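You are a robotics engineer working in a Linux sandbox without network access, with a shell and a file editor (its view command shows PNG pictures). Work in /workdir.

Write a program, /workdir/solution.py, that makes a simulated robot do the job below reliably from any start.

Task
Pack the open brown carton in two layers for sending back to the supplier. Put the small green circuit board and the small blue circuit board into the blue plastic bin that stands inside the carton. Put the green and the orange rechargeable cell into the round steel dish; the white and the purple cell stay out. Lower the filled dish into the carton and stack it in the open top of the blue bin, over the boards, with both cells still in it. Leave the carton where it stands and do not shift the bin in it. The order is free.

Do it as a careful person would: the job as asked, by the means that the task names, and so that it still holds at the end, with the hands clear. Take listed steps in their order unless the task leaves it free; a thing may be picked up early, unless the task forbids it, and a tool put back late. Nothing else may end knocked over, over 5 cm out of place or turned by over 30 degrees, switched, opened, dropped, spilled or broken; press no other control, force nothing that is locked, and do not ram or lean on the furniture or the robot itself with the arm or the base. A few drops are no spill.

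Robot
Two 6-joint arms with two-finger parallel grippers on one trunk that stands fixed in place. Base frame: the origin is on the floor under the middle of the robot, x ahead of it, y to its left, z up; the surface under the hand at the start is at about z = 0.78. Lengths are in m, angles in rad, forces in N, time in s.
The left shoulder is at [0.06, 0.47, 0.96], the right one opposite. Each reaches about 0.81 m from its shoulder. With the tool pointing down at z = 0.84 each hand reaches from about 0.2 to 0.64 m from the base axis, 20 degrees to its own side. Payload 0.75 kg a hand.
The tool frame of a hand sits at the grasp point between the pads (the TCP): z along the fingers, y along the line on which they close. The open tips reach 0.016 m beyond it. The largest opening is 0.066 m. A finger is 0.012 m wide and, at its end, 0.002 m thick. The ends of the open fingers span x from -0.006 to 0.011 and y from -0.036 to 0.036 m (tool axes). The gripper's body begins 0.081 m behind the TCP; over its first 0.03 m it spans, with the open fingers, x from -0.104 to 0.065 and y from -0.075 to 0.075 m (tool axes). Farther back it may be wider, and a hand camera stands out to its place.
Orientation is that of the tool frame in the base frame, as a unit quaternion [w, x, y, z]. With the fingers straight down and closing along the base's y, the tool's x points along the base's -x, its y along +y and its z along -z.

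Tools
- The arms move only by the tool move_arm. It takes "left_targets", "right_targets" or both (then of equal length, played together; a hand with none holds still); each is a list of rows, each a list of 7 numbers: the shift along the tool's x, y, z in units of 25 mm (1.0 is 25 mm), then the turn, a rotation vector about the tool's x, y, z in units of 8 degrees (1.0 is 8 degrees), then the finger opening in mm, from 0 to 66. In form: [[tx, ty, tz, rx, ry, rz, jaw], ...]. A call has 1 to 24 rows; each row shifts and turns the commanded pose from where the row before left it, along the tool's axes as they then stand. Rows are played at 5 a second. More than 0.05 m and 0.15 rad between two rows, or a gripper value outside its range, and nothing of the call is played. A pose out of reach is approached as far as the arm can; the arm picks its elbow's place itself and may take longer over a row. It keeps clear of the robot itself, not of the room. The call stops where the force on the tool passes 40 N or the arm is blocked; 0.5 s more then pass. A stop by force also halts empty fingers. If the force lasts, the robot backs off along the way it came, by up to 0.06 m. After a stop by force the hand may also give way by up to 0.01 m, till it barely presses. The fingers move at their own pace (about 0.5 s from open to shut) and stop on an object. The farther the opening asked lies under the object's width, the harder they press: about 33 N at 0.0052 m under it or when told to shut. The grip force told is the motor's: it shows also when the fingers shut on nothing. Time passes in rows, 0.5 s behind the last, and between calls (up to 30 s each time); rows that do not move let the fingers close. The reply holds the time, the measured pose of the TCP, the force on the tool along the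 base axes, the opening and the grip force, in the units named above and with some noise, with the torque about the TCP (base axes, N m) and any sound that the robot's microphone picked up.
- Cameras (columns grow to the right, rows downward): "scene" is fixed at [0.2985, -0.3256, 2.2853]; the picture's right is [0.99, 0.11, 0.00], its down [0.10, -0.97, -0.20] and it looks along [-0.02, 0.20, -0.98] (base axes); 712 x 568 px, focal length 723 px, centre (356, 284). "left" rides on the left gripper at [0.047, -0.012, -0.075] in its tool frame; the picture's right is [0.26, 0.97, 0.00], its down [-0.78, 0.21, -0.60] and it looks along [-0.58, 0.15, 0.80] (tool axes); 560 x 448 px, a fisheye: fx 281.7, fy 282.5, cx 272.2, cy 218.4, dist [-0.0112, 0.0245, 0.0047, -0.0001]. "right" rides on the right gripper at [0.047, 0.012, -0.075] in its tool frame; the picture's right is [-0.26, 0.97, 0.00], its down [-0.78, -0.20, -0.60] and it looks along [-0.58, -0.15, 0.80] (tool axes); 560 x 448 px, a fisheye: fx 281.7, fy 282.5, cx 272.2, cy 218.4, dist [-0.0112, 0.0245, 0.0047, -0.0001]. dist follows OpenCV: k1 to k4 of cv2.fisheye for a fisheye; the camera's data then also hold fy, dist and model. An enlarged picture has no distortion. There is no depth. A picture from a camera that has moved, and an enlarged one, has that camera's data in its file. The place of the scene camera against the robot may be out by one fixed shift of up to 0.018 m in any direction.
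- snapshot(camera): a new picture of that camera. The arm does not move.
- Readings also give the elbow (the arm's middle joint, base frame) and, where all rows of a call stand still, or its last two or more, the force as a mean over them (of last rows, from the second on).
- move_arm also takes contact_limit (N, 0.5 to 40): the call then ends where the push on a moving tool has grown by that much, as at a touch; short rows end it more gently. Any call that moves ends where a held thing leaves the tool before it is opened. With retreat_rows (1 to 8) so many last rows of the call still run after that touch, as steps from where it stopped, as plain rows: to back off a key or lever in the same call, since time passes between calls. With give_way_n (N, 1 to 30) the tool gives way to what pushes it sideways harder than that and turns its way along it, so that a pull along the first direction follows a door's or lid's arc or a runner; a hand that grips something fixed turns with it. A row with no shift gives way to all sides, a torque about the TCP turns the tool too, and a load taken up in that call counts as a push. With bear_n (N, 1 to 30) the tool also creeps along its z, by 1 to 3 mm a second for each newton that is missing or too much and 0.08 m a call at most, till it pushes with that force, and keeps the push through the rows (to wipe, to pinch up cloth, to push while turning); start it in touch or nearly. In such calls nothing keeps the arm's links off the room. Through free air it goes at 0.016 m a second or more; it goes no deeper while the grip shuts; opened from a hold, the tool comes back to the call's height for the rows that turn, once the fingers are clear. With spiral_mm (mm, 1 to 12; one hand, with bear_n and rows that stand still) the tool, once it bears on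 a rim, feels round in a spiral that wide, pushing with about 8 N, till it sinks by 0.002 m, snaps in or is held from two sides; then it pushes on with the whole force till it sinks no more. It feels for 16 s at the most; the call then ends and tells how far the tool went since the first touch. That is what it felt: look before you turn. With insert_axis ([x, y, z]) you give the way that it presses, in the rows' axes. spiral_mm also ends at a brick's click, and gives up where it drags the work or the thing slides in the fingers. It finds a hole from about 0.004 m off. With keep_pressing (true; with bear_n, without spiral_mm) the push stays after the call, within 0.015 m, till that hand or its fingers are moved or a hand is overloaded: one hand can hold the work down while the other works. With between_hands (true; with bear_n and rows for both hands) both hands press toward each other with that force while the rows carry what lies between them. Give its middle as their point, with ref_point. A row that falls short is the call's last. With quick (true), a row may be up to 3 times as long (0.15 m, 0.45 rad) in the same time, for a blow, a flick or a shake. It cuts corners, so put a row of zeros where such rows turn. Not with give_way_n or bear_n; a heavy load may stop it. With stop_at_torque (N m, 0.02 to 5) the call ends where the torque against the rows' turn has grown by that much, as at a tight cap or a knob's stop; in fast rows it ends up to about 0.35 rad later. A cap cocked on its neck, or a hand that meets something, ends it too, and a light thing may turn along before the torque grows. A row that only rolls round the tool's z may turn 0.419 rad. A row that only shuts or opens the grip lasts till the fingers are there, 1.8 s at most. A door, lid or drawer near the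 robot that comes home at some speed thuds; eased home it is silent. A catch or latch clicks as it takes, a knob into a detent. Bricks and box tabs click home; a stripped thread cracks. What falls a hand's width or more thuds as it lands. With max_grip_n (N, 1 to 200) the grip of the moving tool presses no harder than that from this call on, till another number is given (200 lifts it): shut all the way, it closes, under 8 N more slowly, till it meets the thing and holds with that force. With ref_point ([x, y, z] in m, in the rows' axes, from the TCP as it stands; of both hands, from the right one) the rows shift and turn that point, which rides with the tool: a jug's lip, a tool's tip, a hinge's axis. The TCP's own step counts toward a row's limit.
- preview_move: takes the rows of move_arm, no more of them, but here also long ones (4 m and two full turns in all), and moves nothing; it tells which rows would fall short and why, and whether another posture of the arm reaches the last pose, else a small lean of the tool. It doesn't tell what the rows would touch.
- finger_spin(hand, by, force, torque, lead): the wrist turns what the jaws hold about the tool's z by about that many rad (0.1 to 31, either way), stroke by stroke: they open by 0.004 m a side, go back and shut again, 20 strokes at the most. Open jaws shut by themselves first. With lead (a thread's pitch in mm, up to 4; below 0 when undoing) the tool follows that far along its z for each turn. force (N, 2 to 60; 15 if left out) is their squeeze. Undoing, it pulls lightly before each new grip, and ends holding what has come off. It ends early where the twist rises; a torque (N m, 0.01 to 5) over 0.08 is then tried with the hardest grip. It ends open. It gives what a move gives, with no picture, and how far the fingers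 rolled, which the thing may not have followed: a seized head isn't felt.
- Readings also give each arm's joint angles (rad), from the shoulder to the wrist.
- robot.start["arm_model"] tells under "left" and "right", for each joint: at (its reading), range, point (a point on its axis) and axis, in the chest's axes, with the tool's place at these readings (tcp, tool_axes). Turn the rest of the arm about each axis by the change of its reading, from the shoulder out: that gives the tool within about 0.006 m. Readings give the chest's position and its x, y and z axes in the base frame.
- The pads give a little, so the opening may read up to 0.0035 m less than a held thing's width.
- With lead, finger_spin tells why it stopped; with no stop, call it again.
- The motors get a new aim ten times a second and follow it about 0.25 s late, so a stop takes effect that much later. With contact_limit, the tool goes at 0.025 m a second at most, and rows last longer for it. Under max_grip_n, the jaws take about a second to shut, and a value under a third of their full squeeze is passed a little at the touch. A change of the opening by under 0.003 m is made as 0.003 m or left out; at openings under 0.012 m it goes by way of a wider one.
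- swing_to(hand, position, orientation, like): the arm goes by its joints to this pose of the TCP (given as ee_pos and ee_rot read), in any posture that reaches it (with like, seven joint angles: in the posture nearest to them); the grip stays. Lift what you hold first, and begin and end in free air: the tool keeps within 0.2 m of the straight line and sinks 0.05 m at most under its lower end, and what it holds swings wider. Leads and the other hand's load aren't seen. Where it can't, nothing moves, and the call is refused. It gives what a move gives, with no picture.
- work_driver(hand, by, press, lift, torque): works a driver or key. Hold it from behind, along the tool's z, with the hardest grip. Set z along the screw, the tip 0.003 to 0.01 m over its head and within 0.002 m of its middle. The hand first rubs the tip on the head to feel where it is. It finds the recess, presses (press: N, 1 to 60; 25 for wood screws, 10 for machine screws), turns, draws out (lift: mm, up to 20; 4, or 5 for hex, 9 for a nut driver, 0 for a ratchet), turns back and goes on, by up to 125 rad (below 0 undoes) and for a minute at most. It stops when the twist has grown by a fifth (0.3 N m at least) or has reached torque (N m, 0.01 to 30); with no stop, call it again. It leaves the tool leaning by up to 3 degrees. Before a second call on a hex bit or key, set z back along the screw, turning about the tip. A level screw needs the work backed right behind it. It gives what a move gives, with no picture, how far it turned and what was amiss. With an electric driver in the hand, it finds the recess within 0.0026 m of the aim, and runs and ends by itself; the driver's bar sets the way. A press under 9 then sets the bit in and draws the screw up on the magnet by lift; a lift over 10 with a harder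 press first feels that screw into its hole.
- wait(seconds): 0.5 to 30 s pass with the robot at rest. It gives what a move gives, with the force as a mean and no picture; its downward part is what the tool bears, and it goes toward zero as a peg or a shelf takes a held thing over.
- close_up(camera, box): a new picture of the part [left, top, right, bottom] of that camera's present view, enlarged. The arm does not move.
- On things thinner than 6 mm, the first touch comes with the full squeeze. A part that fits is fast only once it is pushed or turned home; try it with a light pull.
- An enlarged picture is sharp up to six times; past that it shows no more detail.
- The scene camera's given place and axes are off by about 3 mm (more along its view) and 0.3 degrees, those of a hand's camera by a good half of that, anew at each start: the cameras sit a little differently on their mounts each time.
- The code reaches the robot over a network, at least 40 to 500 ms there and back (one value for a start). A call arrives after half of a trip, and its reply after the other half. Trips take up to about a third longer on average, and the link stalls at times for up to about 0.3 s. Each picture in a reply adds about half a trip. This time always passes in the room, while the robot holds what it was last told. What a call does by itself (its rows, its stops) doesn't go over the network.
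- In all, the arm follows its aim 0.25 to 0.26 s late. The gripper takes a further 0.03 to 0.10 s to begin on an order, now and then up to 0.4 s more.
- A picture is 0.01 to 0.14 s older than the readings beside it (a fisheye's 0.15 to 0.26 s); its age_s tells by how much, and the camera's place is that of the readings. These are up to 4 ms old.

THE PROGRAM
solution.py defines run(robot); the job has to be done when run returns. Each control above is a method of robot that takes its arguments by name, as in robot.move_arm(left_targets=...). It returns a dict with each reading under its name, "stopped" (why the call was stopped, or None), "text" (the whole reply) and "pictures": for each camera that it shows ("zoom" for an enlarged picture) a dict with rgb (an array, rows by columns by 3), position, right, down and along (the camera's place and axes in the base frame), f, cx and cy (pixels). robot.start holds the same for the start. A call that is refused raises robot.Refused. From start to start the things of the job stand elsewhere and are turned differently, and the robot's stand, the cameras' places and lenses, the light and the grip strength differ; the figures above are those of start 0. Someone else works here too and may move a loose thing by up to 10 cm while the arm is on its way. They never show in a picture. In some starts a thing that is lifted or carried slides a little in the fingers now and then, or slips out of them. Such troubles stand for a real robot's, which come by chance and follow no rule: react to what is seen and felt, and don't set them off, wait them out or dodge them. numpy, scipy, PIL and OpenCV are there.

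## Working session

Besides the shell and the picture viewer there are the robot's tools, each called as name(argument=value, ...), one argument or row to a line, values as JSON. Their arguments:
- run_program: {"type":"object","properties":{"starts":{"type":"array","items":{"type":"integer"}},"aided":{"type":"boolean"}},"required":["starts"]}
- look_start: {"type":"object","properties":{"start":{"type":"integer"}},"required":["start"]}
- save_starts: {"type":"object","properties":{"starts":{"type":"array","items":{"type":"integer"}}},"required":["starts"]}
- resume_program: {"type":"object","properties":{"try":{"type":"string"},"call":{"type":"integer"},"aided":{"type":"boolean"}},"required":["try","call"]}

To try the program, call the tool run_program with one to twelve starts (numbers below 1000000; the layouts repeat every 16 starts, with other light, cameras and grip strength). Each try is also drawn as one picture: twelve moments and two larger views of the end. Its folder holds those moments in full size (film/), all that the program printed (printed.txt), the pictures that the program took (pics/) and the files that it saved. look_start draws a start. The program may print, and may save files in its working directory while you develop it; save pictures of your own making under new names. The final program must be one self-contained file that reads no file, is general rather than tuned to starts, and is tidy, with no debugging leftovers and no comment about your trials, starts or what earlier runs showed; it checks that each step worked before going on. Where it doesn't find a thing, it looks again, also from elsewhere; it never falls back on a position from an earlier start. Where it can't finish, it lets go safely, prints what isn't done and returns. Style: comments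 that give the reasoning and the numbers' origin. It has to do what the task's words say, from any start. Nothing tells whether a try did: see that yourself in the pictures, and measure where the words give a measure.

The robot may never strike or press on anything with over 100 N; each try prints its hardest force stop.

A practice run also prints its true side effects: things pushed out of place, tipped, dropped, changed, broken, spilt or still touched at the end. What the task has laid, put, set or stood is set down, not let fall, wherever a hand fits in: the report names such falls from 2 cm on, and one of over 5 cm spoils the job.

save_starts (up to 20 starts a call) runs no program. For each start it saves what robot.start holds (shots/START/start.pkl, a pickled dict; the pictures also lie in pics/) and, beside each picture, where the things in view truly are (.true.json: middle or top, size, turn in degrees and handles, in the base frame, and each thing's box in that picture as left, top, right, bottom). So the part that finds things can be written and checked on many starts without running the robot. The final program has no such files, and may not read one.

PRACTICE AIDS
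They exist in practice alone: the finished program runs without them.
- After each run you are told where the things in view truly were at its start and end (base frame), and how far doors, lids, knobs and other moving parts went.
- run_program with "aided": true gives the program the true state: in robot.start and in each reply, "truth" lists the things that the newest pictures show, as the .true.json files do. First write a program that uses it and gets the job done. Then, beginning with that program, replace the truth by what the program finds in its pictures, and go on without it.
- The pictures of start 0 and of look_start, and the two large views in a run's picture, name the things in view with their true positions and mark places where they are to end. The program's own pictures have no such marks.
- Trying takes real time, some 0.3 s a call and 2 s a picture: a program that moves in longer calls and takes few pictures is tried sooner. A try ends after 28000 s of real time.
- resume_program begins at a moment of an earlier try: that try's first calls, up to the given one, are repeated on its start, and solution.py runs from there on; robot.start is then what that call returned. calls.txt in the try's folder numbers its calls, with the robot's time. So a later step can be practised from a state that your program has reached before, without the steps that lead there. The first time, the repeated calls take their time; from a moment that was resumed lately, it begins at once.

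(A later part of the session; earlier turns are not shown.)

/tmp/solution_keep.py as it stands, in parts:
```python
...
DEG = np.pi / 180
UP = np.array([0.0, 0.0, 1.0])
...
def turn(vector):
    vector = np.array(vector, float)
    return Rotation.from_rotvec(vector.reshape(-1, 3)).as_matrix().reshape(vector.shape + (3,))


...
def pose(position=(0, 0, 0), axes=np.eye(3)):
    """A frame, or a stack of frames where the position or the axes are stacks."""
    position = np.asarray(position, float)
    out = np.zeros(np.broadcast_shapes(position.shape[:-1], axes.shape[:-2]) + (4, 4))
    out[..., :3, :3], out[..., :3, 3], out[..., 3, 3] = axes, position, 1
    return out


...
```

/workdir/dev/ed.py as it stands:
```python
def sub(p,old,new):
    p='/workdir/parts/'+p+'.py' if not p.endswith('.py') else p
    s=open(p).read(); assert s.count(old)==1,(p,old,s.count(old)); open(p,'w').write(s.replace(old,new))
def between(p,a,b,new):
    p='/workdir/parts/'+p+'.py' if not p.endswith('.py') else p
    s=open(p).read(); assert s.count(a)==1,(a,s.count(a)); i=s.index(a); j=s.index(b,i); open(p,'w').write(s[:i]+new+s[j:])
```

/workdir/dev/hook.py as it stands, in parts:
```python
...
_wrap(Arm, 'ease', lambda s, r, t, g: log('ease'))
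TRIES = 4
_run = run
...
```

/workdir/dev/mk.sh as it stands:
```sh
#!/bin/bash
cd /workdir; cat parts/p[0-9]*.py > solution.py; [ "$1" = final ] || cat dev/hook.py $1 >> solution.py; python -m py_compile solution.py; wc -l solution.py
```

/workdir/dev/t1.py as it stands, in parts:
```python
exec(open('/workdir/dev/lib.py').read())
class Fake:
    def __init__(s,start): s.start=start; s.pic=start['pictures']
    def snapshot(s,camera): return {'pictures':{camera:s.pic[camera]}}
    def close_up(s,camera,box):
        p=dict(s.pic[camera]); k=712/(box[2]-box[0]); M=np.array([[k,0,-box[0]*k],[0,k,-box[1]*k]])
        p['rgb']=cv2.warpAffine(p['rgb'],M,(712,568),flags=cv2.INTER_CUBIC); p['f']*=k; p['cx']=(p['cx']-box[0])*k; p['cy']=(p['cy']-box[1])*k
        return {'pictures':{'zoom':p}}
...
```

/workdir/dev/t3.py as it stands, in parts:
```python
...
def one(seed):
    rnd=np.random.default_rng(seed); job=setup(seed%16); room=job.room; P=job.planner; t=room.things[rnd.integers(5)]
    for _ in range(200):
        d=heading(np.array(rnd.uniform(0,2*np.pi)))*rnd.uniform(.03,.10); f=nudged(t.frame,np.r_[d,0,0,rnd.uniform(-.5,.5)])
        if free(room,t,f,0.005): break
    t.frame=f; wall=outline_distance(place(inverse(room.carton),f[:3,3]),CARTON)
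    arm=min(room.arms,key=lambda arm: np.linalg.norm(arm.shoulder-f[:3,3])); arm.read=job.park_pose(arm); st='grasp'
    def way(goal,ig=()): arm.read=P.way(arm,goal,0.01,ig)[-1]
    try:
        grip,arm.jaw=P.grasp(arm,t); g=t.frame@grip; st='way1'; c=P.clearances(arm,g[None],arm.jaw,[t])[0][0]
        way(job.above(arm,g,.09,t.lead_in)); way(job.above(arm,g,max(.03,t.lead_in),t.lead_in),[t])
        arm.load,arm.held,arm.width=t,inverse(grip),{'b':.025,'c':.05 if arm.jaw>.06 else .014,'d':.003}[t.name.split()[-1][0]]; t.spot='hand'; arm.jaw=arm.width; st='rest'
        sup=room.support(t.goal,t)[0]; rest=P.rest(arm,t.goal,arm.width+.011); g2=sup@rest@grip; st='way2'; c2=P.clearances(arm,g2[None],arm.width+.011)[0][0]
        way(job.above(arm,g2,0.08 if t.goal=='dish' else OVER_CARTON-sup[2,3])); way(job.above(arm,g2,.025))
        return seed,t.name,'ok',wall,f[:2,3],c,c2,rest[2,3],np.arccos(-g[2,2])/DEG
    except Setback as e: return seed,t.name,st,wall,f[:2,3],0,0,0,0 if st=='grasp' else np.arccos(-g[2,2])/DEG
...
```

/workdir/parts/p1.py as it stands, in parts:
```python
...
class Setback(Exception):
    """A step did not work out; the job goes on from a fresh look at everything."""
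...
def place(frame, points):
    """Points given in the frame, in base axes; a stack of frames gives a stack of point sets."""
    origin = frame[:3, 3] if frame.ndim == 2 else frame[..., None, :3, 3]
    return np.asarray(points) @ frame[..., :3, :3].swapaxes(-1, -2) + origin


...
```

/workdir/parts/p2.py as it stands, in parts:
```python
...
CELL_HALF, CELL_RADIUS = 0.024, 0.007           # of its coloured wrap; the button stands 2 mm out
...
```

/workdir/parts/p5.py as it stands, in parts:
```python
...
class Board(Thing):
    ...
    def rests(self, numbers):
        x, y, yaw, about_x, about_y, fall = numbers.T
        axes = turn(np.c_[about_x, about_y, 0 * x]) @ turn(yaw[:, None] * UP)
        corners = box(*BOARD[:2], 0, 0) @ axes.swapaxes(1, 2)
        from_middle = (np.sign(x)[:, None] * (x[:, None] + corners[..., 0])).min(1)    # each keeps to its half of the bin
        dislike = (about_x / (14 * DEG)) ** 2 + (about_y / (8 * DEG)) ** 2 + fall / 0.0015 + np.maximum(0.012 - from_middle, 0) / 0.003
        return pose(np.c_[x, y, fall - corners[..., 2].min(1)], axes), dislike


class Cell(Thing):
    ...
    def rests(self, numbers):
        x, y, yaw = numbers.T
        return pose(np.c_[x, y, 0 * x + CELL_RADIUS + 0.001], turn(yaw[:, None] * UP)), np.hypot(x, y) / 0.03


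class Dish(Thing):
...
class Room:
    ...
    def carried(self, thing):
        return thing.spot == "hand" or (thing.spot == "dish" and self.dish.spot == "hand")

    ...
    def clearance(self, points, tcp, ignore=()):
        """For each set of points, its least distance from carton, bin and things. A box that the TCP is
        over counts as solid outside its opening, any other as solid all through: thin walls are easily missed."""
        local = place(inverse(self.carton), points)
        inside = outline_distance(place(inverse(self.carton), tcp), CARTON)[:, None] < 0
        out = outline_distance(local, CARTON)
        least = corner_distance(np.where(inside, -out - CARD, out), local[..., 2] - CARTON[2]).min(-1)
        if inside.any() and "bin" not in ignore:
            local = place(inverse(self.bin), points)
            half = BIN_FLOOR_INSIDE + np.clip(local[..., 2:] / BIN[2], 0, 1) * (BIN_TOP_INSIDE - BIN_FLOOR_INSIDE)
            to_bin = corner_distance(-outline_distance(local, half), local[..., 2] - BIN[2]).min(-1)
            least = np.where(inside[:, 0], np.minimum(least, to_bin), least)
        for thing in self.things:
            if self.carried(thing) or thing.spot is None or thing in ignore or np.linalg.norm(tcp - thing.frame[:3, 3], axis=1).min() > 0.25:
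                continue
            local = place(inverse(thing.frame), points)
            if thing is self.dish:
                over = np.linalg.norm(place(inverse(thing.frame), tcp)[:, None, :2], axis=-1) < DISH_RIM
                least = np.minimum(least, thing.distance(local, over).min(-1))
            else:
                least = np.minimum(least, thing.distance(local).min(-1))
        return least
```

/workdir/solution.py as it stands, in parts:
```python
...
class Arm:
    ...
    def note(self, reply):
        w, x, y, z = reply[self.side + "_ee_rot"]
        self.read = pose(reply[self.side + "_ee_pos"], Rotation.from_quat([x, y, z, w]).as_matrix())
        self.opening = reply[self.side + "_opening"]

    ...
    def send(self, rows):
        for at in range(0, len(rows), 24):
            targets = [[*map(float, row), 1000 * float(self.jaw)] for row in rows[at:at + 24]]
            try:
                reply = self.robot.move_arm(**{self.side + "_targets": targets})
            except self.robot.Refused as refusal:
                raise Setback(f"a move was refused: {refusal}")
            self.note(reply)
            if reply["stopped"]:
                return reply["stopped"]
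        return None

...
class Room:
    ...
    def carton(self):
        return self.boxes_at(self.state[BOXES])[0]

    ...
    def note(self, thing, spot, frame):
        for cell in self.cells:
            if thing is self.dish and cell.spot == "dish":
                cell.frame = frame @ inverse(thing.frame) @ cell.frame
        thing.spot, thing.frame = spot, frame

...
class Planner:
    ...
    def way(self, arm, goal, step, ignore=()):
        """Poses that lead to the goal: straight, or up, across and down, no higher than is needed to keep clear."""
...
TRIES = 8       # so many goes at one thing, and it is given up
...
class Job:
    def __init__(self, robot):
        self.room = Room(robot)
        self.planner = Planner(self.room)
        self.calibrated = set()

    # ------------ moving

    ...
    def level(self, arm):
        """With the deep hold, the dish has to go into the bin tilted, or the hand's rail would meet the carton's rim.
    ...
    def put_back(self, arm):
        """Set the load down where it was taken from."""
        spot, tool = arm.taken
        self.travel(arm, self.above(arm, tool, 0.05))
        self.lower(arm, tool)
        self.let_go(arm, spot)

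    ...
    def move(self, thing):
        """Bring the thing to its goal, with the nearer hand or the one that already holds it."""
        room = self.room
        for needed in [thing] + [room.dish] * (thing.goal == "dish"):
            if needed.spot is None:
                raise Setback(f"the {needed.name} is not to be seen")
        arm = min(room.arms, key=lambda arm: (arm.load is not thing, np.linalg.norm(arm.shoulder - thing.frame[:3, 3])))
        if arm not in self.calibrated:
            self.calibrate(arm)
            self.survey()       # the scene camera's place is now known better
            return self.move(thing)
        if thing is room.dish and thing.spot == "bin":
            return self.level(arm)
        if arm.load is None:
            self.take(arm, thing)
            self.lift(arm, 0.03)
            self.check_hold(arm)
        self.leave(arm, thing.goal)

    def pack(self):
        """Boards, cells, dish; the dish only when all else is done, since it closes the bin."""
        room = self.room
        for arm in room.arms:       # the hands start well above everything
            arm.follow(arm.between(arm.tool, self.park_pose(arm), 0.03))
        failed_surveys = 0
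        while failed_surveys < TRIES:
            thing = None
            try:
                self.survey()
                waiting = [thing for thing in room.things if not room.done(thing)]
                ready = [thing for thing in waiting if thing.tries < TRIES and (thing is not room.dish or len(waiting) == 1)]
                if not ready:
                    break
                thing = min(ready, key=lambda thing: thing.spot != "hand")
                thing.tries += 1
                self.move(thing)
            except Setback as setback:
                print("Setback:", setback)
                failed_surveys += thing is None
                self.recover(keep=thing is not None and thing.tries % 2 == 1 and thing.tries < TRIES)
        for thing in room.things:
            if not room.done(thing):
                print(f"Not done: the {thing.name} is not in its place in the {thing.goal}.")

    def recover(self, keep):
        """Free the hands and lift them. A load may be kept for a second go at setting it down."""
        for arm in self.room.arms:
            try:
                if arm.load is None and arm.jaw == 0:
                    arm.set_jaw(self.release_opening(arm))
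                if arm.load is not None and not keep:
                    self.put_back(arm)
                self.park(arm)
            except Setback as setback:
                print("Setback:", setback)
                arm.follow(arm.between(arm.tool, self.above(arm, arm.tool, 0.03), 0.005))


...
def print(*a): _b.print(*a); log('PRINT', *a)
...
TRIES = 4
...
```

```bash
cd /workdir && sed -i '2s/.*/exec(open("\/workdir\/dev\/t2.py").read().split("\\nif __name__")[0])/' dev/t3.py && time OMP_NUM_THREADS=1 OPENBLAS_NUM_THREADS=1 python dev/t3.py 0 400
```

```text
400 fail 3
31 green cell rest wall 25 [484.2 -20.2] c 0 0 z 0 lean 47
42 green board ok wall 189 [227.5 338.8] c 85 4 z 25 lean 16
74 green board ok wall 145 [234.3 295. ] c 57 4 z 20 lean 14
125 green cell rest wall 32 [370.7 -36.7] c 0 0 z 0 lean 43
151 orange cell rest wall 24 [283.2 -79.7] c 0 0 z 0 lean 46
202 green board ok wall 186 [229.3 335.2] c 86 5 z 24 lean 16
217 orange cell ok wall 45 [ 280.1 -100.7] c 14 2 z 8 lean 36
391 green board ok wall 94 [293.4 248.1] c 14 4 z 26 lean 17
real	2m56.307s
user	5m39.132s
sys	0m9.176s
```

```bash
cd /workdir && python - <<'E'
exec(open('dev/ed.py').read())
sub('p5','''        x, y, yaw = numbers.T
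        return pose(np.c_[x, y, 0 * x + CELL_RADIUS + 0.001], turn(yaw[:, None] * UP)), np.hypot(x, y) / 0.03''',
'''        x, y, yaw = numbers.T
        fingers = self.arm.held[2, :3]      # it is round, so it may be rolled till the hand stands upright over it
        axes = turn(yaw[:, None] * UP) @ turn([-np.arctan2(fingers[1], -fingers[2]), 0, 0])
        return pose(np.c_[x, y, 0 * x + CELL_RADIUS + 0.001], axes), np.hypot(x, y) / 0.03''')
E
sed -i "s/t.spot='hand';/t.spot='hand'; t.arm=arm;/" dev/t2.py dev/t3.py; export OMP_NUM_THREADS=1 OPENBLAS_NUM_THREADS=1; for s in 31 125 151 217; do python dev/t3.py $s $((s+1)); done; python dev/t3.py 400 800
```

```text
1 fail 1
31 green cell rest wall 25 [484.2 -20.2] c 0 0 z 0 lean 47
1 fail 1
125 green cell rest wall 32 [370.7 -36.7] c 0 0 z 0 lean 43
1 fail 1
151 orange cell rest wall 24 [283.2 -79.7] c 0 0 z 0 lean 46
1 fail 0
217 orange cell ok wall 45 [ 280.1 -100.7] c 14 2 z 8 lean 36
400 fail 2
417 green board ok wall 122 [218.2 224.9] c 56 4 z 14 lean 14
533 orange cell rest wall 146 [ 322.5 -200.9] c 0 0 z 0 lean 42
759 orange cell rest wall 25 [283.9 -81. ] c 0 0 z 0 lean 44
```

```bash
cd /workdir && python - <<'E'
exec(open('dev/ed.py').read())
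between('p5','    rest_range = [(-0.035, 0.035)','\n\nclass Dish','''    # x, y and yaw on the dish's floor, and how far one end is tipped down, for a hand that leans too far to fit in.
    rest_range = [(-0.035, 0.035), (-0.035, 0.035), (-np.pi, np.pi), (-25 * DEG, 25 * DEG)]

    def rests(self, numbers):
        x, y, yaw, tip = numbers.T
        fingers = self.arm.held[2, :3]      # it is round, so it may be rolled till the hand stands upright over it
        axes = turn(yaw[:, None] * UP) @ turn(tip[:, None] * [0, 1, 0]) @ turn([-np.arctan2(fingers[1], -fingers[2]), 0, 0])
        height = CELL_RADIUS + CELL_HALF * np.abs(np.sin(tip)) + 0.001
        return pose(np.c_[x, y, height], axes), np.hypot(x, y) / 0.03 + np.abs(tip) / (6 * DEG)
''')
E
sed -n '/^class Cell/,/^class Dish/p' parts/p5.py | tail -18; export OMP_NUM_THREADS=1 OPENBLAS_NUM_THREADS=1; for s in 31 125 151 217 533 759; do python dev/t3.py $s $((s+1)); done; python dev/t2.py 0 5 13 2>/dev/null | grep cell | cut -c1-190
```

```text
        drop = 0.0055 * np.abs(np.sin(pitch)) + (CELL_RADIUS + 0.002) * np.abs(np.sin(roll))
        depth = (CELL_RADIUS - 0.001 - drop) / -axes[:, 2, 2]
        tools = with_pads_at(np.zeros(3), axes, depth[:, None])
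        dislike = np.abs(pitch) / (30 * DEG) + np.abs(roll) / (12 * DEG) + 0.8 * by_ends
        return tools, np.where(by_ends, WIDE_OPEN, 0.034), dislike

    # x, y and yaw on the dish's floor, and how far one end is tipped down, for a hand that leans too far to fit in.
    rest_range = [(-0.035, 0.035), (-0.035, 0.035), (-np.pi, np.pi), (-25 * DEG, 25 * DEG)]

    def rests(self, numbers):
        x, y, yaw, tip = numbers.T
        fingers = self.arm.held[2, :3]      # it is round, so it may be rolled till the hand stands upright over it
        axes = turn(yaw[:, None] * UP) @ turn(tip[:, None] * [0, 1, 0]) @ turn([-np.arctan2(fingers[1], -fingers[2]), 0, 0])
        height = CELL_RADIUS + CELL_HALF * np.abs(np.sin(tip)) + 0.001
        return pose(np.c_[x, y, height], axes), np.hypot(x, y) / 0.03 + np.abs(tip) / (6 * DEG)


class Dish(Thing):
1 fail 0
1 fail 0
1 fail 0
151 orange cell ok wall 24 [283.2 -79.7] c 3 14 z 12 lean 46
1 fail 0
1 fail 0
1 fail 0
   green cell [ 428.8 -318.2  797. ] yaw 108 lean 0 op 34 c 40 s -0.45 79@1075 52@877 | [ 274.1 -310.5  812. ] yaw 37 lean 0 c 36 s -0.29 rest [-0.1 -0.1  8. ] 0 18@892 47@883 0.6s
   orange cell [ 442.1 -440.4  797. ] yaw -59 lean 0 op 34 c 82 s -0.42 79@1074 102@877 | [ 295.2 -337.1  812. ] yaw 38 lean 0 c 9 s -0.29 rest [27.3 20.2  8. ] 0 29@892 24@883 0.7s
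   green cell [ 398.3 -198.1  797. ] yaw 100 lean 0 op 34 c 25 s -0.53 41@1076 25@877 | [ 267.  -277.2  812. ] yaw 43 lean 0 c 37 s -0.31 rest [-0.1 -0.   8. ] 0 15@892 47@883 0.7s
   orange cell [ 388.2 -132.3  798.2] yaw 7 lean 9 op 34 c 14 s -0.48 18@1076 14@878 | [ 244.9 -251.6  813.5] yaw 42 lean 0 c 9 s -0.31 rest [ 20.6 -26.9   8.1] 9 19@894 24@884 0.8s
   green cell [427.2 -47.8 796.1] yaw -95 lean 26 op 66 c 14 s -0.34 22@1077 14@876 | [ 331.3 -228.3  814. ] yaw 40 lean 0 c 23 s -0.44 rest [ 0.1 -0.3  8. ] 26 17@894 39@885 0.8s
   orange cell [ 458.8 -254.4  797. ] yaw -20 lean 0 op 34 c 32 s -0.57 67@1075 41@877 | [ 299.3 -249.3  812. ] yaw 127 lean 0 c 9 s -0.37 rest [-21.9  25.9   8. ] 0 27@892 24@883 0.7s
```

```bash
cd /workdir && python - <<'E'
exec(open('dev/ed.py').read())
s=open('parts/p1.py').read()
open('parts/p1.py','w').write('''"""Pack the carton in two layers: both circuit boards into the bin, the green and the orange cell into the
steel dish, and the dish into the bin's open top.

Seeing. The things' shapes are known, so each is found by a pattern search and then placed by fitting its
outline to the picture: roughly in the scene camera's, exactly in a hand camera's. The hands lie some degrees
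off their readings, so the same fits also feed a Kalman filter over the joints' offsets.

Moving. The hand is wider than the bin and hardly clears the carton. Each grasp and each place is therefore
searched for with a model of the hand, approached by stages with a look at each, and checked afterwards.

Trouble. Whatever goes amiss (a thing has been moved, has slid in the fingers or has dropped) raises a Setback.
The hands are then freed, everything is looked at anew, and the job goes on with what is not yet in its place.
"""
'''+s)
between('p4',"            try:\n                reply","            self.note(reply)",'''            reply = self.robot.move_arm(**{self.side + "_targets": targets})
''')
sub('p7','''        self.calibrated = set()
''','''        self.calibrated = set()
        self.troubles = (Setback, robot.Refused, np.linalg.LinAlgError)
''')
sub('p7','''        if thing is room.dish and thing.spot == "bin":
            return self.level(arm)
''','''        if arm.load not in (None, thing):
            self.put_back(arm)
        if thing is room.dish and thing.spot == "bin":
            return self.level(arm)
''')
sub('p7','''            except Setback as setback:
                print("Setback:", setback)
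                failed_surveys += thing is None
                self.recover(keep=thing is not None and thing.tries % 2 == 1 and thing.tries < TRIES)
''','''            except self.troubles as trouble:
                print("Setback:", trouble)
                failed_surveys += thing is None
                # A board or a cell is kept for a second go at setting it down. The dish would hang tilted meanwhile.
                self.recover(keep=thing not in (None, room.dish) and thing.tries % 2 == 1)
        self.recover(keep=False)
''')
sub('p7','''        """Free the hands and lift them. A load may be kept for a second go at setting it down."""''','''        """Empty the hands, unless their loads are to be kept, and take them out of the way."""''')
sub('p7','''            except Setback as setback:
                print("Setback:", setback)
                arm.follow''','''            except self.troubles as trouble:
                print("Setback:", trouble)
                arm.follow''')
E
dev/mk.sh final; python - <<'E'
import re,ast,collections
s=open('/workdir/solution.py').read(); t=ast.parse(s)
names=collections.Counter(re.findall(r'\w+',re.sub(r'#.*','',s)))
defs=set()
for n in ast.walk(t):
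    if isinstance(n,(ast.FunctionDef,ast.ClassDef)): defs.add(n.name)
    if isinstance(n,ast.Name) and isinstance(n.ctx,ast.Store): defs.add(n.id)
    if isinstance(n,ast.Attribute) and isinstance(n.ctx,ast.Store): defs.add(n.attr)
loads={n.id for n in ast.walk(t) if isinstance(n,ast.Name) and isinstance(n.ctx,ast.Load)}|{n.attr for n in ast.walk(t) if isinstance(n,ast.Attribute) and isinstance(n.ctx,ast.Load)}
print(sorted(defs-loads))
for f in ast.walk(t):
    if isinstance(f,ast.FunctionDef):
        st={n.id for n in ast.walk(f) if isinstance(n,ast.Name) and isinstance(n.ctx,ast.Store)}|{a.arg for a in f.args.args}
        ld={n.id for n in ast.walk(f) if isinstance(n,ast.Name) and isinstance(n.ctx,ast.Load)}
        if st-ld-{'_','self'}: print(f.name,st-ld-{'_','self'})
print([(i+1,len(l)) for i,l in enumerate(s.splitlines()) if len(l)>130])
E
python -c "import pyflakes" 2>&1; grep -n "Refused" dev/t1.py dev/rs.py
```

```text
1604 solution.py
['_', '__init__', 'run']
outline {'eye'}
colour_match {'score'}
places {'spot'}
places {'spot'}
parts {'spot'}
stands_out {'frame'}
look {'stage'}
[(739, 135), (1158, 141)]
Traceback (most recent call last):
  File "<string>", line 1, in <module>
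    import pyflakes
ModuleNotFoundError: No module named 'pyflakes'
```

```bash
cd /workdir && sed -i 's/^class Fake:/class Fake:\n    Refused=RuntimeError/' dev/t1.py && python - <<'E'
exec(open('dev/ed.py').read())
sub('p5','''        dislike = (about_x / (14 * DEG)) ** 2 + (about_y / (8 * DEG)) ** 2 + fall / 0.0015 + np.maximum(0.012 - from_middle, 0) / 0.003
''','''        dislike = ((about_x / (14 * DEG)) ** 2 + (about_y / (8 * DEG)) ** 2 + fall / 0.0015
                   + np.maximum(0.012 - from_middle, 0) / 0.003)
''')
sub('p5','''            if self.carried(thing) or thing.spot is None or thing in ignore or np.linalg.norm(tcp - thing.frame[:3, 3], axis=1).min() > 0.25:
                continue
''','''            if self.carried(thing) or thing.spot is None or thing in ignore:
                continue
            if np.linalg.norm(tcp - thing.frame[:3, 3], axis=1).min() > 0.25:
                continue
''')
E
sed -i 's/^TRIES = 4$//' dev/hook.py; dev/mk.sh
```

```text
1675 solution.py
```

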